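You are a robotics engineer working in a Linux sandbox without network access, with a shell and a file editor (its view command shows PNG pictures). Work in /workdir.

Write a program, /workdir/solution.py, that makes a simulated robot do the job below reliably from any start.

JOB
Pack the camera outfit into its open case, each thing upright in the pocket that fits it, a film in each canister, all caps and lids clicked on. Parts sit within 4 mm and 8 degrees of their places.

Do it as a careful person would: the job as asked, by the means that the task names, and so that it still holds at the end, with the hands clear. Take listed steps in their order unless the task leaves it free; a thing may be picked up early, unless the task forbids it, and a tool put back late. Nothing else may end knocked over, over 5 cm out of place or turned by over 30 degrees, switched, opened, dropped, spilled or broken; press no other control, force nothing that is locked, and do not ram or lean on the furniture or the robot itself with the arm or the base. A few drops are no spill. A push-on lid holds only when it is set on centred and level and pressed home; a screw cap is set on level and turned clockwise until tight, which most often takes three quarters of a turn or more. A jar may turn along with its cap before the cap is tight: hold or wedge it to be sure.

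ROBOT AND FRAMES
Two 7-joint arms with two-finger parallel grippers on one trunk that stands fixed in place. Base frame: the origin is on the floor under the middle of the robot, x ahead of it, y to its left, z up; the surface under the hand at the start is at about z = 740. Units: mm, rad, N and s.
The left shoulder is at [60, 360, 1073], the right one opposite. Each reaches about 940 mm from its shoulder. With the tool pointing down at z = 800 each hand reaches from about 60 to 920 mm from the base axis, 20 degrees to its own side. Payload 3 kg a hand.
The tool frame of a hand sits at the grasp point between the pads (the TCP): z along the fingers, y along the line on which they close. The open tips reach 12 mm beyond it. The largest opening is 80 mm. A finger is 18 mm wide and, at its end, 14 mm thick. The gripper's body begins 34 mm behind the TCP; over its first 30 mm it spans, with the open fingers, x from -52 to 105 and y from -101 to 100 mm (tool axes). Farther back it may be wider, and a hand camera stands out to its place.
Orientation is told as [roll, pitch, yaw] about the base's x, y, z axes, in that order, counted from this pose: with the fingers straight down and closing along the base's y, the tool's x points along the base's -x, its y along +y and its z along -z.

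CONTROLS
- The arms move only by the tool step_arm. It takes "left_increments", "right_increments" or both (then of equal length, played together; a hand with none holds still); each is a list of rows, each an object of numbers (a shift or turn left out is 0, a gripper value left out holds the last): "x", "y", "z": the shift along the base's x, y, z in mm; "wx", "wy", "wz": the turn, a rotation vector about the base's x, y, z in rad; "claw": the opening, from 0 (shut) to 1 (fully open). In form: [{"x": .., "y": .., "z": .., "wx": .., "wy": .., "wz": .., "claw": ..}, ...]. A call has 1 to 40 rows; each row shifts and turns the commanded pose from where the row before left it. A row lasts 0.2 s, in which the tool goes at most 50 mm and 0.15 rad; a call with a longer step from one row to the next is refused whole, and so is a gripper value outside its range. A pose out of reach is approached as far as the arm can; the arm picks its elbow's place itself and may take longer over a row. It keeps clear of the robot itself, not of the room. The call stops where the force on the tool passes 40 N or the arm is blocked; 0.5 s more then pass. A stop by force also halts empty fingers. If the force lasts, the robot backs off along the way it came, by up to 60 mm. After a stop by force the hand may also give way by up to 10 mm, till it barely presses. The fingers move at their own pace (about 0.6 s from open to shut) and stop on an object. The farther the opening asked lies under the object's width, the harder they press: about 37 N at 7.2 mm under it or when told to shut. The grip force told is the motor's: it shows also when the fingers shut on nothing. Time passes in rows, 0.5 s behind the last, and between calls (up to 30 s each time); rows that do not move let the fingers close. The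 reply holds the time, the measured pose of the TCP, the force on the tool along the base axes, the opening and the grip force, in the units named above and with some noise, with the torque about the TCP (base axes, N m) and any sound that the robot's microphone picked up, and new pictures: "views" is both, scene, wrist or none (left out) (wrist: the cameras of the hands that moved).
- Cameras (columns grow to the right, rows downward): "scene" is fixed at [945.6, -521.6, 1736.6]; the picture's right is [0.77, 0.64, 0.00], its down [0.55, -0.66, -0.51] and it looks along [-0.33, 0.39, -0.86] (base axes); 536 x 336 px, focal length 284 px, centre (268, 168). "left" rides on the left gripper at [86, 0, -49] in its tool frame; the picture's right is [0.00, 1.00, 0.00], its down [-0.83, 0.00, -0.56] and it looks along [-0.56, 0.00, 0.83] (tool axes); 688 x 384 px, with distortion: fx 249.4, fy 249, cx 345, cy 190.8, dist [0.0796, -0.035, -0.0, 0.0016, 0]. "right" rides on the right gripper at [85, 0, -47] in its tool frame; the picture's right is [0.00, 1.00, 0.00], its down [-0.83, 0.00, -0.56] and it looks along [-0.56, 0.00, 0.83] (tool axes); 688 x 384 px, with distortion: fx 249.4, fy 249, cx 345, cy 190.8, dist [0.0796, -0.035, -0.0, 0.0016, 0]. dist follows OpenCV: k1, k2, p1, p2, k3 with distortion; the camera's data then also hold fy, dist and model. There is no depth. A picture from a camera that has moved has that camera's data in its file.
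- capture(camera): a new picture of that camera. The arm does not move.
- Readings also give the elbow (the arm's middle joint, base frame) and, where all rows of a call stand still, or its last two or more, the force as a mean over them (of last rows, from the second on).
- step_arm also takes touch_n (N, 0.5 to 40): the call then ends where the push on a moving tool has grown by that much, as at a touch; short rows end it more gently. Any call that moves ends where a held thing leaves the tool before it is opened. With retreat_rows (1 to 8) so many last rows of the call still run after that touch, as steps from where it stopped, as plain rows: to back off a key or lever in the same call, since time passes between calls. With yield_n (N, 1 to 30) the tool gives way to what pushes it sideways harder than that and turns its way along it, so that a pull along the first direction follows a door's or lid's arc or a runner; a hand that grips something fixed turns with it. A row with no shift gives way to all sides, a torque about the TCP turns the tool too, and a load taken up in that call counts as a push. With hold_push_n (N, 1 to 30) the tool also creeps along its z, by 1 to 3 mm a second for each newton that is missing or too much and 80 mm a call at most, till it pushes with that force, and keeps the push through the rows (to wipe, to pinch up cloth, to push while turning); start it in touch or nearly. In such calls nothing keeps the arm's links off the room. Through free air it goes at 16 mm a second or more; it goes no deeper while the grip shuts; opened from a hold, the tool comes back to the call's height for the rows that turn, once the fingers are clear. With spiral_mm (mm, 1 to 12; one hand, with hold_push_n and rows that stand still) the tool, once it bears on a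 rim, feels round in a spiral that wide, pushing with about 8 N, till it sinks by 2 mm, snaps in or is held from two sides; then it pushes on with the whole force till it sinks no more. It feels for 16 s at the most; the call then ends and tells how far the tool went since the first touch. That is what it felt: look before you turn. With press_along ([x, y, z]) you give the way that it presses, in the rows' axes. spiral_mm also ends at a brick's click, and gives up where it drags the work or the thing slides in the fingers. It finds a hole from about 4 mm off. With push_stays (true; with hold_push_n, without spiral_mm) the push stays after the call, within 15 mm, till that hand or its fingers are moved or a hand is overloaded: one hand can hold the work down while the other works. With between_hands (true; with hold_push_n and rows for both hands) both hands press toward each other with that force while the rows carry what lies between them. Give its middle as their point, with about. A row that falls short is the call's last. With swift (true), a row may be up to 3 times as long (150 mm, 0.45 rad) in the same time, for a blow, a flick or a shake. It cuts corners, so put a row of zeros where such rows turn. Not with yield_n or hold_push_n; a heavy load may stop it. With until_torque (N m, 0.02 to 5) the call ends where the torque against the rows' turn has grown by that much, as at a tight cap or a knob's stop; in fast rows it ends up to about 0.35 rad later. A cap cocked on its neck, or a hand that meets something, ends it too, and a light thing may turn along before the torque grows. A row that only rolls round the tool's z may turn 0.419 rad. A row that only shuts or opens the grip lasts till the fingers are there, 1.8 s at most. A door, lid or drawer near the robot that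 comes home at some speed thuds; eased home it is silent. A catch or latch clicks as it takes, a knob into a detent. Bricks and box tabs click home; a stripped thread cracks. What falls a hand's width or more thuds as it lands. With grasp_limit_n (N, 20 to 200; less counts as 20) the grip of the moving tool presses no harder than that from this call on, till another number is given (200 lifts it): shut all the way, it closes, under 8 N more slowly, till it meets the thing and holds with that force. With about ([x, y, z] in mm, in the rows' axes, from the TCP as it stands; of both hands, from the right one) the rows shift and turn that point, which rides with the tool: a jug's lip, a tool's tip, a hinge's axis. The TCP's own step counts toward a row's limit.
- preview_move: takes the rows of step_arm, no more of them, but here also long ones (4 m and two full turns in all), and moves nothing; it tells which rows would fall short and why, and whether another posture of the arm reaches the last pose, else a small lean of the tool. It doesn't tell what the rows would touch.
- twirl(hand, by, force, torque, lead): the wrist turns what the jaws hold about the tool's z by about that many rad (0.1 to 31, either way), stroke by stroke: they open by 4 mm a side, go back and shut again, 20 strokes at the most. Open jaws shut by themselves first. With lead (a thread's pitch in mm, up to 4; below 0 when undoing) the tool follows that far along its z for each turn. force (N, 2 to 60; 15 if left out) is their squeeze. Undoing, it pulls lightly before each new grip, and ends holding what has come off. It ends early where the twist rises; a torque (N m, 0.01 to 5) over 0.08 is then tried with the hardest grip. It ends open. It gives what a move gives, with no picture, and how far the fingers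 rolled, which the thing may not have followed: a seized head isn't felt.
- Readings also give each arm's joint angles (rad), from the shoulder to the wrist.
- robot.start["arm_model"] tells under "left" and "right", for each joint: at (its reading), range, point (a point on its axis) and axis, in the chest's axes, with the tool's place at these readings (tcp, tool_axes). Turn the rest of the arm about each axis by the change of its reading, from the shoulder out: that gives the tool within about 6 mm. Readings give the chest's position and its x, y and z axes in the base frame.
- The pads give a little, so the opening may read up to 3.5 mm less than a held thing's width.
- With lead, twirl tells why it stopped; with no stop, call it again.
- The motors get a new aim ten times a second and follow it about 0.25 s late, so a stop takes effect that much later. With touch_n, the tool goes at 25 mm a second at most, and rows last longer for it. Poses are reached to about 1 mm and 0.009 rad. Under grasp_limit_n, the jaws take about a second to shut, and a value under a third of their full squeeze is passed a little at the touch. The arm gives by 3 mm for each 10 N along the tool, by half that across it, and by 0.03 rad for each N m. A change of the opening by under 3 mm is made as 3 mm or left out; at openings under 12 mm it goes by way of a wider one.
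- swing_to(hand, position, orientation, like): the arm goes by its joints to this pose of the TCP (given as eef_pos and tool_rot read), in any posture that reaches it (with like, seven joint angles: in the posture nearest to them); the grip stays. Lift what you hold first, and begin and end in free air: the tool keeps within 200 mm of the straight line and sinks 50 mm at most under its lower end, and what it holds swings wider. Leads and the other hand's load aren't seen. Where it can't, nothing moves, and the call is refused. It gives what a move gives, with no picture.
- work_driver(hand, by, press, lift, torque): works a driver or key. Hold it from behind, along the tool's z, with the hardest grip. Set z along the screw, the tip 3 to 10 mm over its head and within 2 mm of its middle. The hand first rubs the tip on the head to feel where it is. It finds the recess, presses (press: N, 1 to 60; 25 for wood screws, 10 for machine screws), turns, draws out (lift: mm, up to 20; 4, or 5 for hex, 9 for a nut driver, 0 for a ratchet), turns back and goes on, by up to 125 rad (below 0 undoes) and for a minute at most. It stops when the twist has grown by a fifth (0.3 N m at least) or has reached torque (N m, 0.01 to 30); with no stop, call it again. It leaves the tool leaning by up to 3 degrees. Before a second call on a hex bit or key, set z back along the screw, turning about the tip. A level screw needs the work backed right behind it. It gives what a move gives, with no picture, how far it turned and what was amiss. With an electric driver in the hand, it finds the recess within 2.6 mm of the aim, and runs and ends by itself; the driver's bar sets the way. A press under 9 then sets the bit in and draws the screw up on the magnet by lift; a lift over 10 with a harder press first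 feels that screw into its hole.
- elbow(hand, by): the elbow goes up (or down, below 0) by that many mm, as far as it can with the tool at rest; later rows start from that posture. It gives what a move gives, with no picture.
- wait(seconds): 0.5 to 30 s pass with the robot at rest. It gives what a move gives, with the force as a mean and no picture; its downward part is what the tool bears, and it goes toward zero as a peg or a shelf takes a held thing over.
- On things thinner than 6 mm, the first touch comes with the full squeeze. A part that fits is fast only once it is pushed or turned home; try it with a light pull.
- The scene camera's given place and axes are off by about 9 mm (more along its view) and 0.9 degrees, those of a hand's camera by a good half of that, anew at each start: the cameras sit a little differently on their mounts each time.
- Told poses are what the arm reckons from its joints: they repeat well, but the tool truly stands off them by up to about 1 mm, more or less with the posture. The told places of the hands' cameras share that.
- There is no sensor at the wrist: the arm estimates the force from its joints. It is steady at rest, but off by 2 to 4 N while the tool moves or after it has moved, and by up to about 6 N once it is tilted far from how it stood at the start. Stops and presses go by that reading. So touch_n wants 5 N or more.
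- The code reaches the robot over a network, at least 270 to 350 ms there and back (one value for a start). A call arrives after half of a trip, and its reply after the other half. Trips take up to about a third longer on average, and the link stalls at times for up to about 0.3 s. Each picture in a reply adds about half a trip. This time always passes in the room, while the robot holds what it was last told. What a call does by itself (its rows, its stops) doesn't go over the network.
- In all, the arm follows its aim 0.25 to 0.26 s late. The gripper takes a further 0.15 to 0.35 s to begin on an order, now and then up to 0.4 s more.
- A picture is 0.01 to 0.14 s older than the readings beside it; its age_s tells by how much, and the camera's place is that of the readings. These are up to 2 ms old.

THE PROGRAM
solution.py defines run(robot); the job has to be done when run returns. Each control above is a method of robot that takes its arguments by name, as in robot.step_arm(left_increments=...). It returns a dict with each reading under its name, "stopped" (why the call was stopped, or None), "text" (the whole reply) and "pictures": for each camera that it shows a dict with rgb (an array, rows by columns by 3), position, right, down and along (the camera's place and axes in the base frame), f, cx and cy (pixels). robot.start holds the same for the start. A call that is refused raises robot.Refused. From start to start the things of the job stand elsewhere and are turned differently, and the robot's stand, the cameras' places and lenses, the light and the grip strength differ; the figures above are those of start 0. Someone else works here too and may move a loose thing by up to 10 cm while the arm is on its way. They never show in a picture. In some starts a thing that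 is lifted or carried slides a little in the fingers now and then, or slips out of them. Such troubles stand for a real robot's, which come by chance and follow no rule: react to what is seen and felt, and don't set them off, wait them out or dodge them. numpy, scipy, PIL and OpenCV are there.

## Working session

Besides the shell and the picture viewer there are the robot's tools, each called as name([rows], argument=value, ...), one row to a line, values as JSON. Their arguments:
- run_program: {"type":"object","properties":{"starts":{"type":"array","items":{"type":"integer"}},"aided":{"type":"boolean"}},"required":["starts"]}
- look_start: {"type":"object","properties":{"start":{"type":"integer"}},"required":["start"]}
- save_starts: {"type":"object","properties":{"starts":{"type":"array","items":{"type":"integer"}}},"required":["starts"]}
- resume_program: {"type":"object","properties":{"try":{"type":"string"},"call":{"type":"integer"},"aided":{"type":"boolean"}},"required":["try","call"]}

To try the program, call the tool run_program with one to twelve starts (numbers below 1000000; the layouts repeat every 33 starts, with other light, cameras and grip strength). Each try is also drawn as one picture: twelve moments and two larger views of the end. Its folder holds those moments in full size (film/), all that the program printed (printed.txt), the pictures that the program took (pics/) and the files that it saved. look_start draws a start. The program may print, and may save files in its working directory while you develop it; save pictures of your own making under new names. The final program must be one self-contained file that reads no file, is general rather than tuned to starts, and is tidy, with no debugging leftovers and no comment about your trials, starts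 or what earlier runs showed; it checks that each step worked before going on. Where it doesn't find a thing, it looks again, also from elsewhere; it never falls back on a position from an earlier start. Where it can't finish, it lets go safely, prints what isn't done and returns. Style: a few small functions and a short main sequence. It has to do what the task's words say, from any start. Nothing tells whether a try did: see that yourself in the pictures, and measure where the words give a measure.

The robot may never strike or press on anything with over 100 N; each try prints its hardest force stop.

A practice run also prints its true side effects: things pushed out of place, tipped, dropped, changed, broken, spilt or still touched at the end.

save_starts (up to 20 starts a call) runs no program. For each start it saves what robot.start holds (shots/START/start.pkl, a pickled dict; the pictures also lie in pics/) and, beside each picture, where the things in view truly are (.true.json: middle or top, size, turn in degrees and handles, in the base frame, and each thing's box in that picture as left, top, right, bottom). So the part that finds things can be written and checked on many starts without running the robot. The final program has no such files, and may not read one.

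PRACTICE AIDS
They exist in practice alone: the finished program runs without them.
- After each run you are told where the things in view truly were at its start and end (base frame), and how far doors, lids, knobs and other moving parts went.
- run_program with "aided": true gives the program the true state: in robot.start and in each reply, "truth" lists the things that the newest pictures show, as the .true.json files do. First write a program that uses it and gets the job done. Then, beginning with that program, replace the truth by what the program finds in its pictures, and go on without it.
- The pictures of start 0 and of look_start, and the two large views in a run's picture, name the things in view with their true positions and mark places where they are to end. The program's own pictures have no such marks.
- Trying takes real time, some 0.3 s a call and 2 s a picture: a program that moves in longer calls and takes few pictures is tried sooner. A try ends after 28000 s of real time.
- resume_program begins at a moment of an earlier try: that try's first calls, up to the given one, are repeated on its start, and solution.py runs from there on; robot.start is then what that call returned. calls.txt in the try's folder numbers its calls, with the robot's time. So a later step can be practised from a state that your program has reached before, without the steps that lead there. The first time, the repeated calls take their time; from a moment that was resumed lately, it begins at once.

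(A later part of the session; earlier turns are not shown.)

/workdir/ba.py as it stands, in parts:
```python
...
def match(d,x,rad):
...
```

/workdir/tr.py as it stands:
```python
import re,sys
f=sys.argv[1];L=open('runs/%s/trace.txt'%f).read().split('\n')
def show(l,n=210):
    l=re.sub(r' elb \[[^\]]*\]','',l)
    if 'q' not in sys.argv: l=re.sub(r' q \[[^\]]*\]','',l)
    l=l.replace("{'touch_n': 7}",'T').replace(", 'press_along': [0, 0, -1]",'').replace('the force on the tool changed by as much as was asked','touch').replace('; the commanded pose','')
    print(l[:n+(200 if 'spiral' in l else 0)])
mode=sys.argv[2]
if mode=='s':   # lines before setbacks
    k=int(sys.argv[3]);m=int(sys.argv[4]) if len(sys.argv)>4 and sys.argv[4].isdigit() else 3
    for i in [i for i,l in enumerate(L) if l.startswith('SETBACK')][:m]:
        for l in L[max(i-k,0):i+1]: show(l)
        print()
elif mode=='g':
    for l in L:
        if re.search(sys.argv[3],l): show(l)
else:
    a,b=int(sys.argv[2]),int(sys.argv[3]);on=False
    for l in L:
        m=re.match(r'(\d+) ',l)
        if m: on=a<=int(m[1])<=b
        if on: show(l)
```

run_program(starts=[106,108,135,138,142,143,144,145,149,150], aided=true)

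```text
start 106: the program ran to its end; ended at 1418 s after 758 calls; force stops 0; side effects: none; picture: runs/023_start106/film.png
truly, at the start (base frame, mm): film camera middle [670.0, 494.0, 783.0], turned 89.0 degrees; light meter middle [802.0, 334.0, 776.0], turned -169.0 degrees; flash unit middle [782.0, 540.0, 781.0], turned -158.0 degrees; short lens middle [719.0, 311.0, 762.0], turned -85.0 degrees; medium lens middle [440.0, 461.0, 770.0], turned 120.0 degrees; film canister middle [431.0, 62.0, 766.0], turned -1.0 degrees; film roll middle [913.0, -306.0, 763.0], turned -71.0 degrees; film canister middle [595.0, -420.0, 766.0], turned -105.0 degrees; film roll middle [877.0, -48.0, 763.0], turned 93.0 degrees; film canister middle [540.0, -186.0, 766.0], turned -104.0 degrees; film roll middle [753.0, -320.0, 763.0], turned 91.0 degrees; small lens cap middle [503.0, -263.0, 746.0], turned -90.0 degrees; medium lens cap middle [533.0, -343.0, 746.0], turned -163.0 degrees; large lens cap middle [629.0, -332.0, 746.0], turned 119.0 degrees; canister lid middle [852.0, -318.0, 745.0], turned -104.0 degrees; canister lid middle [844.0, -142.0, 745.0], turned -130.0 degrees
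truly, at the end (base frame, mm): film camera middle [699.0, 173.0, 795.0], turned -89.0 degrees; light meter middle [606.0, 226.0, 788.0], turned -90.0 degrees; flash unit middle [607.0, 165.0, 793.0], turned -90.0 degrees; short lens middle [605.0, -51.0, 774.0], turned -112.0 degrees; medium lens middle [700.0, -40.0, 782.0], turned 87.0 degrees; long lens middle [699.0, 48.0, 796.0], turned 143.0 degrees; film canister middle [605.0, 53.0, 778.0], turned 10.0 degrees; film canister middle [607.0, 3.0, 778.0], turned -78.0 degrees; film canister middle [607.0, 104.0, 778.0], turned -74.0 degrees; small lens cap middle [605.0, -51.0, 794.0], turned -60.0 degrees; medium lens cap middle [700.0, -40.0, 810.0], turned -162.0 degrees; large lens cap middle [699.0, 48.0, 838.0], turned 131.0 degrees; canister lid middle [607.0, 3.0, 804.0], turned -84.0 degrees; canister lid middle [607.0, 104.0, 804.0], turned -127.0 degrees; canister lid middle [605.0, 53.0, 804.0], turned 125.0 degrees
all packed

start 108: the program ran to its end; ended at 1562 s after 836 calls; force stops 0; side effects: none; picture: runs/023_start108/film.png
truly, at the start (base frame, mm): film camera middle [616.0, 346.0, 783.0], turned -170.0 degrees; light meter middle [595.0, 565.0, 776.0], turned -66.0 degrees; flash unit middle [844.0, 473.0, 781.0], turned 132.0 degrees; short lens middle [899.0, 338.0, 762.0], turned 89.0 degrees; medium lens middle [807.0, 321.0, 770.0], turned -163.0 degrees; long lens middle [709.0, 566.0, 784.0], turned 104.0 degrees; film canister middle [805.0, -144.0, 766.0], turned -110.0 degrees; film roll middle [659.0, -133.0, 763.0], turned 120.0 degrees; film canister middle [875.0, -121.0, 766.0], turned -141.0 degrees; film roll middle [704.0,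 -221.0, 763.0], turned 26.0 degrees; film canister middle [785.0, -317.0, 766.0], turned 161.0 degrees; film roll middle [761.0, -400.0, 763.0], turned 128.0 degrees; small lens cap middle [528.0, -363.0, 746.0], turned -15.0 degrees; medium lens cap middle [588.0, -261.0, 746.0], turned -141.0 degrees; large lens cap middle [393.0, -367.0, 746.0], turned 97.0 degrees; canister lid middle [450.0, 25.0, 745.0], turned 135.0 degrees
truly, at the end (base frame, mm): film camera middle [554.0, 410.0, 783.0], turned -168.0 degrees; light meter middle [595.0, 565.0, 776.0], turned -66.0 degrees; flash unit middle [844.0, 473.0, 781.0], turned 132.0 degrees; short lens middle [608.0, -53.0, 774.0], turned -135.0 degrees; medium lens middle [702.0, -41.0, 782.0], turned -151.0 degrees; long lens middle [715.0, 62.0, 806.0], turned 106.0 degrees; film canister middle [610.0, 101.0, 778.0], turned -92.0 degrees; film canister middle [608.0, 52.0, 778.0], turned 101.0 degrees; film canister middle [609.0, 3.0, 778.0], turned -164.0 degrees; small lens cap middle [608.0, -53.0, 794.0], turned 17.0 degrees; medium lens cap middle [702.0, -41.0, 810.0], turned -141.0 degrees; large lens cap middle [709.0, -178.0, 746.0], turned 121.0 degrees; canister lid middle [608.0, 52.0, 804.0], turned 96.0 degrees; canister lid middle [610.0, 101.0, 804.0], turned 136.0 degrees; canister lid middle [609.0, 3.0, 804.0], turned -63.0 degrees
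setback: the camera is not where it was
setback: the canister lid did not go home
setback: the large lens cap did not go home
setback: the right hand did not get to [620. -50. 870.]
setback: the packed long lens is not where it was
setback: the packed long lens is not where it was
setback: the packed long lens is not where it was
setback: the packed long lens is not where it was
setback: the packed long lens is not where it was
setback: the packed long lens is not where it was
not packed: large lens cap, camera, flash unit, light meter

start 135: the program ran to its end; ended at 1966 s after 975 calls; force stops 0; side effects: none; picture: runs/023_start135/film.png
truly, at the start (base frame, mm): film camera middle [731.0, 349.0, 783.0], turned 50.0 degrees; light meter middle [857.0, 97.0, 776.0], turned 120.0 degrees; flash unit middle [862.0, 356.0, 781.0], turned 103.0 degrees; short lens middle [436.0, -100.0, 762.0], turned -134.0 degrees; medium lens middle [617.0, 238.0, 770.0], turned -70.0 degrees; long lens middle [871.0, 215.0, 784.0], turned -119.0 degrees; film canister middle [460.0, -226.0, 766.0], turned 83.0 degrees; film roll middle [670.0, -370.0, 763.0], turned -11.0 degrees; film canister middle [829.0, -226.0, 766.0], turned -106.0 degrees; film roll middle [534.0, -273.0, 763.0], turned -150.0 degrees; film canister middle [855.0, -284.0, 766.0], turned 110.0 degrees; film roll middle [789.0, -417.0, 763.0], turned -130.0 degrees; small lens cap middle [720.0, -432.0, 746.0], turned 154.0 degrees; medium lens cap middle [711.0, -284.0, 746.0], turned -136.0 degrees; large lens cap middle [386.0, -276.0, 746.0], turned -170.0 degrees; canister lid middle [535.0, -351.0, 745.0], turned -45.0 degrees
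truly, at the end (base frame, mm): film camera middle [716.0, 486.0, 763.0], turned 150.0 degrees; light meter middle [781.0, 252.0, 776.0], turned 85.0 degrees; flash unit middle [862.0, 356.0, 781.0], turned 103.0 degrees; short lens middle [606.0, -152.0, 774.0], turned -134.0 degrees; medium lens middle [696.0, -141.0, 782.0], turned -99.0 degrees; long lens middle [698.0, -53.0, 796.0], turned -6.0 degrees; film canister middle [606.0, -47.0, 778.0], turned 98.0 degrees; film canister middle [606.0, -97.0, 778.0], turned 5.0 degrees; film canister middle [606.0, 2.0, 778.0], turned -78.0 degrees; small lens cap middle [606.0, -152.0, 794.0], turned -171.0 degrees; medium lens cap middle [696.0, -141.0, 810.0], turned -146.0 degrees; large lens cap middle [698.0, -53.0, 838.0], turned -169.0 degrees; canister lid middle [606.0, -97.0, 804.0], turned -25.0 degrees; canister lid middle [606.0, 2.0, 804.0], turned 13.0 degrees; canister lid middle [606.0, -47.0, 804.0], turned -44.0 degrees
setback: the canister lid is not where it was
setback: the camera slipped
setback: the dangling camera does not stand where it was put
setback: found no camera
setback: found no camera
setback: found no camera
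setback: found no camera
setback: found no camera
setback: found no camera
not packed: camera, flash unit, light meter

start 138: the program ran to its end; ended at 1155 s after 573 calls; force stops 0; side effects: none; picture: runs/023_start138/film.png
truly, at the start (base frame, mm): film camera middle [441.0, 196.0, 783.0], turned -73.0 degrees; light meter middle [680.0, 454.0, 776.0], turned 103.0 degrees; flash unit middle [644.0, 390.0, 781.0], turned 60.0 degrees; short lens middle [436.0, 334.0, 762.0], turned 165.0 degrees; medium lens middle [596.0, 288.0, 770.0], turned -44.0 degrees; long lens middle [929.0, 367.0, 784.0], turned 3.0 degrees; film canister middle [773.0, -426.0, 766.0], turned -126.0 degrees; film roll middle [872.0, -192.0, 763.0], turned 179.0 degrees; film canister middle [732.0, -259.0, 766.0], turned -97.0 degrees; film roll middle [837.0, -135.0, 763.0], turned 125.0 degrees; film canister middle [844.0, -246.0, 766.0], turned 12.0 degrees; film roll middle [740.0, -192.0, 763.0], turned -154.0 degrees; small lens cap middle [537.0, -471.0, 746.0], turned 19.0 degrees; medium lens cap middle [397.0, 21.0, 746.0], turned 67.0 degrees; large lens cap middle [492.0, -295.0, 746.0], turned -89.0 degrees; canister lid middle [662.0, -259.0, 745.0], turned 149.0 degrees
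truly, at the end (base frame, mm): film camera middle [392.0, 215.0, 783.0], turned -72.0 degrees; light meter middle [680.0, 454.0, 776.0], turned 103.0 degrees; flash unit middle [644.0, 390.0, 781.0], turned 60.0 degrees; short lens middle [436.0, 334.0, 762.0], turned 165.0 degrees; medium lens middle [540.0, 419.0, 770.0], turned -11.0 degrees; long lens middle [929.0, 367.0, 784.0], turned 3.0 degrees; film canister middle [607.0, -47.0, 778.0], turned -99.0 degrees; film canister middle [607.0, 3.0, 778.0], turned -75.0 degrees; film canister middle [477.0, 76.0, 758.0], turned -136.0 degrees; small lens cap middle [537.0, -471.0, 746.0], turned 19.0 degrees; medium lens cap middle [397.0, 21.0, 746.0], turned 67.0 degrees; large lens cap middle [492.0, -295.0, 746.0], turned -89.0 degrees; canister lid middle [607.0, 3.0, 804.0], turned 175.0 degrees; canister lid middle [607.0, -47.0, 804.0], turned 101.0 degrees; canister lid middle [460.0, 95.0, 759.0], turned -150.0 degrees
setback: the camera is not where it was
setback: the canister lid did not go home
setback: the canister lid does not stand where it was put
setback: the left hand did not get to [468. 101. 794.]
setback: the canister lid is not where it was
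setback: the hand met something on its way to the canister lid
setback: found no canister lid
setback: found no canister lid
setback: found no canister lid
not packed: canister lid, short lens, small lens cap, medium lens, medium lens cap, long lens, large lens cap, camera, flash unit, light meter

start 142: the program ran to its end; ended at 1341 s after 709 calls; force stops 0; side effects: none; picture: runs/023_start142/film.png
truly, at the start (base frame, mm): film camera middle [425.0, 287.0, 783.0], turned -125.0 degrees; light meter middle [414.0, 421.0, 776.0], turned 53.0 degrees; flash unit middle [854.0, 345.0, 781.0], turned 48.0 degrees; short lens middle [589.0, 468.0, 762.0], turned 164.0 degrees; medium lens middle [565.0, 327.0, 770.0], turned -35.0 degrees; long lens middle [683.0, 362.0, 784.0], turned 34.0 degrees; film canister middle [717.0, -196.0, 766.0], turned 27.0 degrees; film roll middle [735.0, -260.0, 763.0], turned -94.0 degrees; film canister middle [864.0, -144.0, 766.0], turned 27.0 degrees; film roll middle [850.0, -68.0, 763.0], turned -82.0 degrees; film canister middle [618.0, -446.0, 766.0], turned 3.0 degrees; film roll middle [522.0, -347.0, 763.0], turned -93.0 degrees; small lens cap middle [587.0, -142.0, 746.0], turned -145.0 degrees; medium lens cap middle [479.0, -94.0, 746.0], turned 102.0 degrees; large lens cap middle [366.0, -184.0, 746.0], turned -47.0 degrees; canister lid middle [602.0, -266.0, 745.0], turned 45.0 degrees
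truly, at the end (base frame, mm): film camera middle [700.0, 171.0, 795.0], turned -90.0 degrees; light meter middle [606.0, 223.0, 788.0], turned -89.0 degrees; flash unit middle [607.0, 163.0, 793.0], turned 90.0 degrees; short lens middle [608.0, -51.0, 774.0], turned 118.0 degrees; medium lens middle [700.0, -41.0, 782.0], turned -46.0 degrees; long lens middle [700.0, 48.0, 796.0], turned 12.0 degrees; film canister middle [607.0, 3.0, 778.0], turned 38.0 degrees; small lens cap middle [608.0, -51.0, 794.0], turned -144.0 degrees; medium lens cap middle [700.0, -41.0, 810.0], turned 81.0 degrees; large lens cap middle [700.0, 48.0, 838.0], turned -2.0 degrees; canister lid middle [608.0, 52.0, 804.0], turned 83.0 degrees; canister lid middle [608.0, 103.0, 804.0], turned -36.0 degrees; canister lid middle [607.0, 3.0, 804.0], turned 46.0 degrees
setback: the camera did not go home
all packed

start 143: the program ran to its end; ended at 1797 s after 935 calls; force stops 0; side effects: none; picture: runs/023_start143/film.png
truly, at the start (base frame, mm): film camera middle [695.0, 431.0, 783.0], turned -124.0 degrees; light meter middle [931.0, 376.0, 776.0], turned -120.0 degrees; flash unit middle [548.0, 627.0, 781.0], turned 40.0 degrees; short lens middle [387.0, 194.0, 762.0], turned 157.0 degrees; medium lens middle [439.0, 401.0, 770.0], turned -42.0 degrees; long lens middle [875.0, 304.0, 784.0], turned 173.0 degrees; film roll middle [557.0, -110.0, 763.0], turned 7.0 degrees; film canister middle [787.0, -220.0, 766.0], turned 50.0 degrees; film roll middle [794.0, -81.0, 763.0], turned 93.0 degrees; film canister middle [873.0, -134.0, 766.0], turned 35.0 degrees; film roll middle [793.0, -297.0, 763.0], turned 87.0 degrees; small lens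 cap middle [677.0, -426.0, 746.0], turned 40.0 degrees; medium lens cap middle [591.0, -192.0, 746.0], turned 61.0 degrees; large lens cap middle [682.0, -174.0, 746.0], turned 164.0 degrees; canister lid middle [467.0, -24.0, 745.0], turned -171.0 degrees; canister lid middle [730.0, -87.0, 745.0], turned 83.0 degrees
truly, at the end (base frame, mm): film camera middle [700.0, 223.0, 795.0], turned -91.0 degrees; light meter middle [778.0, 538.0, 776.0], turned -22.0 degrees; flash unit middle [541.0, 636.0, 781.0], turned 97.0 degrees; short lens middle [605.0, 1.0, 774.0], turned 160.0 degrees; medium lens middle [696.0, 10.0, 782.0], turned -66.0 degrees; long lens middle [697.0, 98.0, 796.0], turned -37.0 degrees; film canister middle [606.0, 105.0, 778.0], turned 108.0 degrees; film canister middle [606.0, 55.0, 778.0], turned 81.0 degrees; film canister middle [607.0, 154.0, 778.0], turned 65.0 degrees; small lens cap middle [605.0, 1.0, 794.0], turned 72.0 degrees; medium lens cap middle [696.0, 10.0, 810.0], turned 47.0 degrees; large lens cap middle [697.0, 98.0, 838.0], turned 167.0 degrees; canister lid middle [606.0, 105.0, 804.0], turned -161.0 degrees; canister lid middle [607.0, 154.0, 804.0], turned 75.0 degrees; canister lid middle [606.0, 55.0, 804.0], turned -90.0 degrees
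setback: the medium lens cap is not where it was
setback: the flash unit slipped
setback: found no flash unit
setback: found no flash unit
setback: found no flash unit
setback: found no flash unit
setback: found no flash unit
setback: found no flash unit
setback: found no flash unit
not packed: flash unit, light meter

start 144: the program ran to its end; ended at 1687 s after 864 calls; force stops 0; side effects: none; picture: runs/023_start144/film.png
truly, at the start (base frame, mm): film camera middle [814.0, 460.0, 783.0], turned -175.0 degrees; light meter middle [667.0, 333.0, 776.0], turned 115.0 degrees; flash unit middle [444.0, 123.0, 781.0], turned -88.0 degrees; short lens middle [790.0, 286.0, 762.0], turned 97.0 degrees; medium lens middle [645.0, 475.0, 770.0], turned -75.0 degrees; long lens middle [885.0, 246.0, 784.0], turned 31.0 degrees; film canister middle [712.0, -394.0, 766.0], turned 105.0 degrees; film roll middle [563.0, -347.0, 763.0], turned 3.0 degrees; film canister middle [731.0, -272.0, 766.0], turned -81.0 degrees; film roll middle [768.0, -342.0, 763.0], turned 150.0 degrees; film canister middle [547.0, -244.0, 766.0], turned -16.0 degrees; film roll middle [641.0, -328.0, 763.0], turned 11.0 degrees; small lens cap middle [448.0, -340.0, 746.0], turned 39.0 degrees; medium lens cap middle [658.0, -210.0, 746.0], turned 87.0 degrees; large lens cap middle [564.0, -438.0, 746.0], turned -73.0 degrees; canister lid middle [347.0, -125.0, 745.0], turned 170.0 degrees
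truly, at the end (base frame, mm): film camera middle [814.0, 460.0, 783.0], turned -175.0 degrees; light meter middle [667.0, 333.0, 776.0], turned 115.0 degrees; flash unit middle [445.0, 348.0, 781.0], turned -89.0 degrees; short lens middle [790.0, 286.0, 762.0], turned 97.0 degrees; medium lens middle [645.0, 475.0, 770.0], turned -75.0 degrees; long lens middle [732.0, 540.0, 784.0], turned 77.0 degrees; film canister middle [709.0, -395.0, 767.0], turned 104.0 degrees; film canister middle [603.0, -47.0, 778.0], turned -55.0 degrees; film canister middle [603.0, 2.0, 778.0], turned 0.0 degrees; film roll middle [641.0, -328.0, 763.0], turned 11.0 degrees; small lens cap middle [448.0, -340.0, 746.0], turned 39.0 degrees; medium lens cap middle [658.0, -210.0, 746.0], turned 87.0 degrees; large lens cap middle [564.0, -438.0, 746.0], turned -73.0 degrees; canister lid middle [347.0, -125.0, 745.0], turned 170.0 degrees; canister lid middle [603.0, -47.0, 804.0], turned 56.0 degrees; canister lid middle [604.0, 2.0, 804.0], turned 59.0 degrees
setback: the canister slipped
setback: found no canister
setback: found no canister
setback: found no canister
setback: found no canister
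setback: found no canister
setback: the canister is not where it was
setback: found no canister
setback: the canister is not where it was
not packed: canister, film, canister lid, short lens, small lens cap, medium lens, medium lens cap, long lens, large lens cap, camera, flash unit, light meter

start 145: the program ran to its end; ended at 1508 s after 774 calls; force stops 1, the hardest at 68 N; side effects: none; picture: runs/023_start145/film.png
truly, at the start (base frame, mm): film camera middle [600.0, 354.0, 783.0], turned -104.0 degrees; light meter middle [855.0, 447.0, 776.0], turned -47.0 degrees; flash unit middle [831.0, 525.0, 781.0], turned 40.0 degrees; short lens middle [413.0, 102.0, 762.0], turned -125.0 degrees; medium lens middle [630.0, 517.0, 770.0], turned -11.0 degrees; long lens middle [834.0, 289.0, 784.0], turned 66.0 degrees; film canister middle [401.0, -160.0, 766.0], turned 144.0 degrees; film roll middle [811.0, -175.0, 763.0], turned -161.0 degrees; film canister middle [735.0, -382.0, 766.0], turned 54.0 degrees; film roll middle [882.0, -80.0, 763.0], turned 7.0 degrees; film canister middle [740.0, -248.0, 766.0], turned -164.0 degrees; film roll middle [805.0, -411.0, 763.0], turned 11.0 degrees; small lens cap middle [520.0, -246.0, 746.0], turned 35.0 degrees; medium lens cap middle [646.0, -255.0, 746.0], turned -146.0 degrees; large lens cap middle [655.0, -152.0, 746.0], turned 124.0 degrees; canister lid middle [622.0, -378.0, 745.0], turned -109.0 degrees
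truly, at the end (base frame, mm): film camera middle [698.0, 174.0, 795.0], turned -91.0 degrees; light meter middle [606.0, 226.0, 788.0], turned -90.0 degrees; flash unit middle [605.0, 166.0, 793.0], turned 90.0 degrees; short lens middle [604.0, -52.0, 774.0], turned -148.0 degrees; medium lens middle [698.0, -40.0, 782.0], turned -27.0 degrees; long lens middle [698.0, 50.0, 796.0], turned -19.0 degrees; film canister middle [605.0, 5.0, 778.0], turned 88.0 degrees; small lens cap middle [604.0, -52.0, 794.0], turned 53.0 degrees; medium lens cap middle [698.0, -40.0, 810.0], turned -146.0 degrees; large lens cap middle [698.0, 50.0, 838.0], turned 101.0 degrees; canister lid middle [605.0, 5.0, 804.0], turned -76.0 degrees; canister lid middle [606.0, 53.0, 804.0], turned -128.0 degrees; canister lid middle [606.0, 104.0, 804.0], turned -50.0 degrees
setback: the camera slipped
setback: the dangling camera does not stand where it was put
setback: the canister slipped
setback: the medium lens is not where it was
all packed

start 149: the program ran to its end; ended at 1269 s after 634 calls; force stops 0; side effects: none; picture: runs/023_start149/film.png
truly, at the start (base frame, mm): film camera middle [712.0, 260.0, 783.0], turned -137.0 degrees; light meter middle [547.0, 362.0, 776.0], turned 45.0 degrees; flash unit middle [412.0, 282.0, 781.0], turned -16.0 degrees; short lens middle [934.0, 170.0, 762.0], turned 13.0 degrees; medium lens middle [816.0, 389.0, 770.0], turned -130.0 degrees; long lens middle [698.0, 409.0, 784.0], turned -59.0 degrees; film canister middle [686.0, -299.0, 766.0], turned -56.0 degrees; film roll middle [756.0, -267.0, 763.0], turned -54.0 degrees; film canister middle [788.0, -514.0, 766.0], turned -33.0 degrees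; film roll middle [728.0, -362.0, 763.0], turned 84.0 degrees; film canister middle [648.0, -380.0, 766.0], turned -11.0 degrees; film roll middle [506.0, -373.0, 763.0], turned 67.0 degrees; small lens cap middle [719.0, -467.0, 746.0], turned -118.0 degrees; medium lens cap middle [416.0, -236.0, 746.0], turned -44.0 degrees; large lens cap middle [467.0, -143.0, 746.0], turned 28.0 degrees; canister lid middle [881.0, -292.0, 745.0], turned 5.0 degrees
truly, at the end (base frame, mm): film camera middle [699.0, 74.0, 795.0], turned -90.0 degrees; light meter middle [605.0, 126.0, 788.0], turned -90.0 degrees; flash unit middle [606.0, 65.0, 793.0], turned -90.0 degrees; short lens middle [605.0, -151.0, 774.0], turned -124.0 degrees; medium lens middle [699.0, -140.0, 782.0], turned -153.0 degrees; long lens middle [699.0, -50.0, 796.0], turned -76.0 degrees; film canister middle [606.0, -95.0, 778.0], turned 7.0 degrees; film canister middle [605.0, -47.0, 778.0], turned 30.0 degrees; small lens cap middle [605.0, -151.0, 794.0], turned -83.0 degrees; medium lens cap middle [699.0, -140.0, 810.0], turned 177.0 degrees; large lens cap middle [699.0, -50.0, 838.0], turned 31.0 degrees; canister lid middle [607.0, 4.0, 804.0], turned 15.0 degrees; canister lid middle [606.0, -95.0, 804.0], turned 96.0 degrees; canister lid middle [605.0, -47.0, 804.0], turned -156.0 degrees
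setback: the medium lens cap is not where it was
all packed

start 150: the program ran to its end; ended at 1226 s after 676 calls; force stops 0; side effects: none; picture: runs/023_start150/film.png
truly, at the start (base frame, mm): film camera middle [662.0, 369.0, 783.0], turned 89.0 degrees; light meter middle [702.0, 506.0, 776.0], turned -48.0 degrees; flash unit middle [896.0, 466.0, 781.0], turned -94.0 degrees; short lens middle [425.0, 184.0, 762.0], turned -134.0 degrees; medium lens middle [513.0, 456.0, 770.0], turned -42.0 degrees; long lens middle [433.0, 295.0, 784.0], turned -103.0 degrees; film canister middle [732.0, -188.0, 766.0], turned 40.0 degrees; film roll middle [491.0, 163.0, 763.0], turned -153.0 degrees; film canister middle [897.0, -350.0, 766.0], turned -27.0 degrees; film roll middle [476.0, -24.0, 763.0], turned -96.0 degrees; film canister middle [541.0, -317.0, 766.0], turned -126.0 degrees; film roll middle [623.0, -385.0, 763.0], turned 36.0 degrees; small lens cap middle [374.0, -280.0, 746.0], turned 88.0 degrees; medium lens cap middle [520.0, -135.0, 746.0], turned -177.0 degrees; large lens cap middle [621.0, -286.0, 746.0], turned 57.0 degrees; canister lid middle [363.0, -134.0, 745.0], turned -102.0 degrees
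truly, at the end (base frame, mm): film camera middle [701.0, 173.0, 795.0], turned -91.0 degrees; light meter middle [610.0, 225.0, 788.0], turned -90.0 degrees; flash unit middle [610.0, 165.0, 793.0], turned 89.0 degrees; short lens middle [609.0, -52.0, 774.0], turned -133.0 degrees; medium lens middle [702.0, -41.0, 782.0], turned -75.0 degrees; long lens middle [701.0, 48.0, 796.0], turned -109.0 degrees; film canister middle [610.0, 4.0, 778.0], turned -96.0 degrees; small lens cap middle [609.0, -52.0, 794.0], turned 107.0 degrees; medium lens cap middle [702.0, -41.0, 810.0], turned 159.0 degrees; large lens cap middle [701.0, 48.0, 838.0], turned 70.0 degrees; canister lid middle [610.0, 54.0, 804.0], turned -100.0 degrees; canister lid middle [610.0, 102.0, 804.0], turned -34.0 degrees; canister lid middle [610.0, 4.0, 804.0], turned 12.0 degrees
setback: the canister lid did not go home
setback: the camera slipped
setback: the dangling camera does not stand where it was put
all packed
```

```bash
cd /workdir; for d in runs/023_*; do echo "$d: $(grep -E '^(DEAF|along|REGRIP)' $d/trace.txt | sed -E 's/(\.[0-9]{2})[0-9]+/\1/g' | tr '\n' ';')"; done; python tr.py 023_start108 s 12 3 | tail -14 | cut -c1-200; python tr.py 023_start138 s 12 2 | tail -14 | cut -c1-200
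```

```text
runs/023_start106: DEAF canister lid;along 1.57 1.54;
runs/023_start108: DEAF canister lid;along 1.79 1.81;along -0.31 -0.29;DEAF large lens cap;along 0.04 0.04;
runs/023_start135: DEAF canister lid;along 1.73 1.63;DEAF medium lens cap;along 0.17 -0.28;DEAF large lens cap;along 1.07 0.47;REGRIP camera True;
runs/023_start138: DEAF canister lid;along 2.00 1.98;
runs/023_start142: DEAF canister lid;along 1.65 1.63;
runs/023_start143: DEAF small lens cap;along 0.35 -0.14;REGRIP flash unit False;
runs/023_start144: REGRIP canister False;
runs/023_start145: REGRIP camera False;DEAF small lens cap;along -0.13 -0.63;
runs/023_start149: DEAF small lens cap;along -0.02 -0.41;DEAF large lens cap;along 0.05 -0.45;
runs/023_start150: DEAF canister lid;along 2.07 2.06;along -0.15 -0.16;DEAF canister lid;along 2.16 2.10;DEAF small lens cap;along -0.01 -0.53;DEAF large lens cap;along 0.71 0.03;REGRIP camera False;
708 1327.9 r 4   [701.8, 48.7, 863.3] [-0.001, 0.148, 0.394] F [-1.5, 0.7, 2.8] w 56.5  
709 1328.9 r 1   [702.5, 48.3, 862.2] [-0.002, 0.148, 0.405] F [-1.3, 1.0, 2.4] w 56.5  
710 1330.0 r 1   [701.5, 48.8, 862.5] [-0.002, 0.148, 0.405] F [-0.8, 0.7, 2.5] w 56.5  
711 1331.0 r 1   [702.7, 48.2, 861.5] [0.005, 0.153, 0.405] F [-2.1, 1.4, 1.1] w 56.5  
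712 1332.0 r 1   [702.3, 49.5, 860.9] [0.0, 0.152, 0.398] F [-2.0, 1.9, 1.9] w 56.5  
713 1333.8 r 4 T  [702.4, 49.0, 850.4] [0.0, 0.152, 0.396] F [-1.8, 2.3, 3.0] w 56.3 stopped in row 4 (right hand): touch now l 
lowered [ 0.3    0.414  1.138 -0.     0.002 -0.005]
714 1337.1 r 12 {'hold_push_n': 30}  [702.7, 49.4, 849.0] [-0.003, 0.143, 0.394] F [-12.5, -4.9, 30.0] w 56.3  ['heard: snap']
715 1346.9 r 12 {'hold_push_n': 30, 'spiral_mm': 3}  [703.8, 46.5, 848.9] [0.04, 0.126, 0.476] F [-2.7, 1.1, 4.4] w 56.1 stopped in row 12 (right hand): it sank and bears again, or is held from two si
716 1348.7 r 5   [702.6, 47.9, 889.1] [-0.006, 0.149, 0.403] F [-0.9, 0.9, -4.1] w 56.1  
717 capture right log 151 seat:large lens cap
along 0.041204803 0.048511587
SETBACK the large lens cap did not go home

374 764.1 r 5   [605.3, 52.0, 848.2] [0.003, 0.0, 1.197] F [0.1, 1.9, -0.6] w 37.4  
375 capture right log 104 seat:canister lid
along 2.0087674 1.9864426
376 765.7 r 1   [608.4, 51.2, 849.8] [-0.004, 0.007, 1.199] F [-1.0, 1.8, -1.0] w 37.4  
377 766.7 r 1   [608.0, 52.4, 849.7] [0.004, -0.002, 1.208] F [-0.3, 2.0, -0.8] w 37.4  
378 767.8 r 1   [608.3, 51.4, 848.6] [0.004, 0.0, 1.199] F [-0.2, 1.8, -0.5] w 37.4  
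379 768.9 r 1   [609.1, 52.7, 848.4] [0.004, 0.0, 1.199] F [0.1, 1.6, -0.5] w 37.4  
380 769.9 r 1   [607.7, 50.9, 848.3] [-0.003, 0.006, 1.199] F [0.3, 1.9, 0.0] w 37.4  
381 771.8 r 10 T  [608.5, 51.4, 838.9] [-0.003, 0.006, 1.199] F [-0.1, 0.4, 0.3] w 37.4 stopped in row 5 (right hand): touch now l 
lowered [ 0.261 -0.451 26.151 -0.003  0.006 -0.002]
382 789.2 r 12 {'hold_push_n': 10, 'spiral_mm': 5}  [604.0, 57.6, 838.5] [-0.007, 0.0, 1.216] F [0.7, 0.5, 6.9] w 37.4  ['the right tool went since the first touch: [-4.2, 6.0, -0.1]']
383 792.5 r 12 {'hold_push_n': 10}  [606.1, 58.0, 831.6] [-0.016, -0.007, 1.216] F [6.5, 3.1, 2.0] w 37.4  
SETBACK the canister lid did not go home
```

```bash
cd /workdir; sh_() { awk "/$2/{f=1} f{print; if(++n>$3) exit}" runs/023_start$1/trace.txt | sed -E 's/ q \[.*elb \[[^]]*\]//; s/, .press_along.: \[0, 0, -1\]//' | cut -c1-170; echo; }; sh_ 143 "REGRIP flash" 9; sh_ 144 "REGRIP canister" 8; sh_ 135 "REGRIP camera" 16; sh_ 145 "REGRIP camera" 16;  grep -m1 -B3 "passed its limit" runs/023_start145/trace.txt | sed -E 's/ q \[.*elb \[[^]]*\]//' | cut -c1-250
```

```text
REGRIP flash unit False
632 1191.0 l 3   [546.8, 626.5, 805.7] [-0.002, 0.0, -0.88] F [-0.4, 0.0, -1.1] w 31.9  
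633 1192.5 l 1  claw [546.8, 626.5, 805.8] [-0.003, 0.0, -0.881] F [-0.3, 0.4, 0.0] w 40.0  
634 1193.5 l 1   [546.9, 626.8, 827.5] [-0.003, 0.0, -0.881] F [1.7, -0.5, -0.8] w 40.0  
635 1194.9 l 1  claw [547.0, 626.7, 827.7] [-0.002, 0.0, -0.881] F [1.7, -0.3, -0.2] w 31.4  
SETBACK the flash unit slipped
636 1196.7 l 5   [546.1, 626.3, 873.1] [-0.003, 0.0, -0.881] F [-0.2, -0.9, -1.4] w 31.4  
637 1200.3 l 13   [539.7, 635.4, 876.5] [0.002, 0.001, 0.116] F [1.7, -0.7, -2.5] w 31.4  
638 1204.0 l 35 {'touch_n': 7}  [540.3, 635.8, 827.9] [0.002, 0.001, 0.116] F [0.0, 0.1, -1.0] w 31.4 stopped in row 15 (left hand): the force on the tool changed by as m
639 1205.2 l 1  claw [540.3, 635.8, 828.0] [0.002, 0.001, 0.116] F [0.0, -0.3, -0.7] w 47.6  

REGRIP canister False
178 395.4 r 3   [710.5, -394.3, 787.5] [0.002, 0.002, 0.401] F [-1.2, -0.5, 0.9] w 32.7  
179 397.2 r 1  claw [710.4, -394.2, 787.4] [0.002, 0.004, 0.401] F [-1.2, -0.4, 1.1] w 40.7  
180 398.2 r 1   [709.5, -394.3, 800.0] [0.0, 0.0, 0.401] F [-0.8, -1.0, 0.0] w 40.7  
181 399.7 r 1  claw [709.9, -393.8, 800.8] [0.0, -0.002, 0.401] F [-1.0, -0.5, -0.8] w 31.5  
SETBACK the canister slipped
182 401.5 r 5   [708.9, -394.0, 840.9] [0.0, 0.0, 0.401] F [-0.6, -1.3, -0.7] w 31.5  
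183 402.7 r 1   [707.1, -396.1, 852.0] [0.0, 0.0, 0.401] F [-0.9, -1.1, -0.1] w 31.5  
184 406.7 r 28 {'touch_n': 7}  [707.5, -396.1, 800.4] [0.0, -0.002, 0.401] F [-0.2, 0.3, 2.4] w 31.5 stopped in row 15 (right hand): the force on the tool changed by as m

REGRIP camera True
714 1419.9 l 3   [736.3, 355.0, 798.7] [0.0, -0.002, -2.262] F [0.1, -1.0, 3.5] w 45.9  
715 1422.0 l 1  claw [735.3, 355.1, 799.1] [0.0, -0.002, -2.26] F [0.1, -0.5, 0.2] w 54.0  
716 1423.2 l 1   [735.7, 355.3, 820.0] [0.0, -0.002, -2.26] F [0.1, -2.1, 0.5] w 54.0  
717 1425.0 l 1   [755.5, 390.2, 820.5] [0.0, -0.002, -2.26] F [-0.6, -0.3, 0.5] w 54.0  
718 1427.4 l 1  claw [755.2, 390.5, 820.4] [0.002, -0.002, -2.26] F [0.8, -2.8, 0.2] w 17.8  
SETBACK the camera slipped
719 1430.4 l 11   [755.6, 391.4, 924.7] [0.0, -0.002, -2.26] F [-0.2, -1.0, -5.5] w 17.4  
720 1436.2 l 23   [732.3, 395.7, 929.3] [0.0, -0.004, -0.464] F [-0.2, -0.6, -3.4] w 17.4  
721 1441.1 l 40 {'touch_n': 7}  [732.6, 395.9, 887.2] [0.002, -0.004, -0.458] F [-0.4, -0.7, -0.8] w 17.4 stopped in row 20 (left hand): the force on the tool changed by 
722 1442.5 l 1  claw [732.7, 395.9, 887.4] [0.002, -0.004, -0.458] F [-0.2, -1.2, 2.0] w 33.7  
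723 1444.4 l 5   [731.9, 396.0, 929.0] [-0.004, -0.002, -0.463] F [0.2, -0.8, -0.6] w 33.7  
724 capture left log 173 set:dangling camera
stands [ 4.564 -2.291  0.     0.     0.     0.   ] 0.04
SETBACK the dangling camera does not stand where it was put
725 1446.1 l 1   [732.0, 396.1, 929.0] [-0.002, -0.002, -0.463] F [0.3, -0.7, -0.6] w 33.7  
726 1447.5 l 1 {'hand': 'left', 'by': 200}  [732.2, 396.1, 928.9] [-0.002, 0.0, -0.463] F [0.4, 0.3, -0.6] w 33.7  

REGRIP camera False
98 215.3 l 3   [599.0, 345.4, 801.2] [-0.002, 0.0, -1.812] F [0.4, 0.3, -3.8] w 45.8  
99 216.7 l 1  claw [599.3, 345.6, 801.1] [-0.002, 0.0, -1.812] F [0.4, 0.8, 0.8] w 53.8  
100 217.8 l 1   [599.2, 345.7, 829.1] [-0.002, 0.0, -1.812] F [0.8, -0.4, -0.1] w 53.8  
101 219.8 l 1  claw [600.0, 345.5, 829.4] [-0.002, 0.0, -1.812] F [1.6, -0.3, -0.1] w 31.9  
SETBACK the camera slipped
102 222.8 l 11   [600.6, 344.2, 930.4] [-0.002, -0.002, -1.812] F [0.8, -1.0, -5.8] w 31.9  
103 224.6 l 1 {'hand': 'left', 'by': 200}  [600.5, 344.3, 931.4] [-0.002, 0.0, -1.812] F [-0.3, -0.8, -5.2] w 31.9  
104 229.1 l 18   [612.9, 371.5, 927.3] [-0.004, -0.001, -0.415] F [0.9, -0.6, -5.3] w 31.9  
105 238.0 l 40 {'touch_n': 7}  [612.9, 371.9, 832.0] [-0.003, -0.004, -0.41] F [0.7, -1.1, -3.7] w 31.9  
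106 239.6 l 40 {'touch_n': 7}  [613.0, 372.2, 829.0] [-0.003, -0.004, -0.408] F [0.0, -2.2, -2.7] w 31.9 stopped in row 4 (left hand): the force on the tool changed by as
107 240.9 l 1  claw [613.1, 372.2, 829.1] [-0.003, -0.003, -0.41] F [0.1, -2.2, 0.6] w 48.0  
108 243.8 l 10   [612.1, 371.1, 929.5] [0.0, 0.002, -0.417] F [2.2, -0.2, -0.6] w 48.0  
109 capture left log 43 set:dangling camera
stands [0.751 2.127 0.    0.    0.    0.   ] 0.05
SETBACK the dangling camera does not stand where it was put
110 245.5 l 1   [612.0, 371.1, 929.1] [0.0, 0.002, -0.417] F [1.6, -0.5, -0.9] w 48.0  

324 663.7 r 1   [603.6, 3.0, 827.5] [0.002, 0.005, 0.993] F [-0.2, 0.8, 0.3] w 37.4  
325 665.4 r 4 {'touch_n': 7}  [604.1, 3.1, 821.1] [0.002, 0.005, 0.993] F [0.3, 0.1, 1.7] w 37.4 stopped in row 4 (right hand): the force on the tool changed by as much as was asked; the commanded pose now l 
lowered [-0.316  0.596  5.55   0.002  0.005 -0.004]
326 667.1 r 12 {'hold_push_n': 30, 'press_along': [0, 0, -1]}  [604.2, 4.2, 815.3] [-0.005, 0.0, 0.995] F [-0.6, -0.3, 2.4] w 37.4 stopped in row 4 (right hand): the force on the tool passed its limit at 68 N (the readings are from after the ['heard:
```

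```bash
cd /workdir; cat > tc7.py <<'E'
import sys,glob,re
for f in sorted(sum([glob.glob('runs/%s*/trace.txt'%a) for a in sys.argv[1:]],[])):
    out='';what='';on=False
    for l in open(f):
        m=re.match(r'\d+ capture \w+ log \d+ (\w+):(.*)',l)
        if m: what=m[2] if m[1]=='seat' else ''
        if not('lid' in what or 'cap' in what): continue
        if l.startswith('base'): out+='  '+what[0].upper()+':';on=True
        if not on: continue
        if l.startswith('lowered'): out+='%.0f,'%float(l[9:-2].split()[2])
        if 'hold_push' in l: out+='S' if 'spiral' in l else 'P'
        if l.startswith('pressed'): out+='P%.0f'%float(l.split()[1])
        if 'snap' in l: out+='!'
        if l.startswith(('along','seated','SETBACK')): on=False
    print(f[5:-10].replace('start',''),out)
E
python tc7.py 023; python tr.py 023_start142 s 8 1 | cut -c1-330; python tr.py 023_start108 s 9 2 | tail -11 | cut -c1-250; python tr.py 023_start150 s 9 1 | cut -c1-250
```

```text
023_106   C:1,P!  C:6,5,6,5,5,5,5,5,P!  C:6,7,6,6,6,7,5,5,P!S  S:1,P!  M:1,P!  L:2,P!
023_108   C:5,6,5,6,5,6,5,5,P!S  C:1,P!  C:5,5,5,5,5,5,5,5,PS  C:5,5,7,7,7,7,7,7,P!  S:1,P!  M:1,P!  L:1,P!S  L:  L:  L:  L:  L:  L:
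023_135   C:6,2,P!S  C:6,6,6,6,6,6,6,6,PS!  C:1,P!  S:1,P!  M:1,P!S  L:1,P!S
023_138   C:1,P!  C:5,6,3,P!  C:1,P!S
023_142   C:2,P!  C:6,5,5,5,6,5,5,5,P!S  C:6,6,6,6,6,5,6,5,P!  S:1,P!  M:8,2,P!  L:8,7,5,2,P!
023_143   C:1,P!  C:1,P!  C:5,5,5,5,5,5,5,5,PS!  S:1,P!S  M:1,P!  L:1,P!
023_144   C:1,P!  C:1,P!
023_145   C:6,5,6,6,6,6,6,6,P!  C:1,P!  C:1,P!  S:1,P!S  M:1,P!  L:1,P!
023_149   C:2,P!  C:6,2,P!  C:1,P!  S:1,P!S  M:1,P!  L:2,P!S
023_150   C:7,3,P!S  C:7,6,6,9,7,7,6,6,PS  C:7,2,P!S  C:6,7,7,2,P!  S:9,3,9,6,7,6,7,7,PS!  M:8,14,8,8,8,9,8,13,P!  L:3,P!S
619 1152.6 l 1   [696.9, 164.6, 845.4] [-0.002, -0.005, 1.572] F [-0.7, 0.1, -2.7] w 45.8  
620 1153.7 l 1   [696.9, 164.7, 844.7] [-0.002, -0.005, 1.572] F [-1.5, 0.9, -3.6] w 45.8  
621 1154.8 l 1   [695.8, 164.6, 844.0] [-0.003, 0.003, 1.564] F [-1.2, -1.3, -2.5] w 45.8  
622 1155.9 l 1   [696.6, 164.7, 843.2] [0.004, 0.003, 1.569] F [-2.2, 0.0, -4.8] w 45.8  
623 1157.6 l 10 T  [697.3, 164.3, 836.7] [0.007, -0.002, 1.571] F [-1.2, -0.6, -2.4] w 45.8 stopped in row 4 (left hand): touch now li 
lowered [ 0.84  -0.445 28.771  0.007 -0.002  0.002]
624 1169.3 l 12 {'hold_push_n': 10, 'spiral_mm': 5}  [702.1, 167.1, 831.0] [0.052, -0.043, 1.571] F [-0.5, 0.6, -0.6] w 45.8 stopped in row 12 (left hand): it sank and bears again, or is held from two sides is now t ['the left tool went since the first touch: [4.9, 2.5, -5.6]']
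625 1172.6 l 12 {'hold_push_n': 10}  [702.5, 166.7, 830.8] [0.056, -0.049, 1.571] F [-2.8, 1.7, 4.8] w 45.8  
SETBACK the camera did not go home

501 959.2 r 1   [606.9, 101.6, 827.8] [0.004, 0.152, 1.195] F [-1.1, 1.6, 1.9] w 37.6  
502 960.2 r 1   [607.4, 101.3, 826.6] [0.004, 0.152, 1.195] F [-0.9, 1.5, 2.5] w 37.6  
503 961.9 r 4 T  [608.4, 101.9, 819.5] [0.002, 0.152, 1.195] F [-1.4, 0.4, 3.7] w 37.6 stopped in row 4 (right hand): touch now l 
lowered [ 1.079  0.535  5.238  0.002  0.002 -0.003]
504 965.2 r 12 {'hold_push_n': 30}  [609.7, 102.5, 815.0] [0.005, 0.145, 1.195] F [-5.3, -3.8, 30.2] w 37.6  
505 982.2 r 12 {'hold_push_n': 30, 'spiral_mm': 3}  [610.2, 102.3, 813.0] [-0.003, 0.154, 1.171] F [-2.2, 0.2, 9.8] w 37.6  ['the right tool went since the first touch: [0.4, -0.3, -2.1]']
506 984.0 r 5   [607.1, 99.9, 850.2] [0.003, 0.148, 1.209] F [-0.8, 0.8, -0.6] w 37.6  
507 capture right log 115 seat:canister lid
along -0.31513402 -0.29987553
SETBACK the canister lid did not go home

233 422.6 r 1   [609.3, 54.2, 825.8] [0.003, -0.002, 1.194] F [0.3, -0.4, 1.1] w 37.8  
234 423.6 r 1   [608.4, 53.5, 824.8] [-0.005, 0.001, 1.195] F [0.1, 0.2, 1.0] w 37.8  
235 425.3 r 4 T  [609.5, 53.7, 818.5] [-0.003, 0.001, 1.194] F [-0.1, 0.5, 0.7] w 37.8 stopped in row 4 (right hand): touch now l 
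lowered [ 0.86   0.019  5.721 -0.003  0.001 -0.002]
236 428.5 r 12 {'hold_push_n': 30}  [610.7, 56.2, 811.5] [-0.009, -0.012, 1.196] F [-3.6, -0.6, 29.6] w 37.8  
237 445.6 r 12 {'hold_push_n': 30, 'spiral_mm': 3}  [608.0, 53.5, 809.2] [-0.007, -0.002, 1.204] F [-0.8, -0.1, 9.9] w 37.5  ['the right tool went since the first touch: [-2.6, -2.7, -2.4]']
238 447.4 r 5   [607.0, 52.5, 847.8] [0.0, 0.004, 1.199] F [0.7, 2.0, -0.5] w 37.5  
239 capture right log 62 seat:canister lid
along -0.15886006 -0.16187873
SETBACK the canister lid did not go home
```

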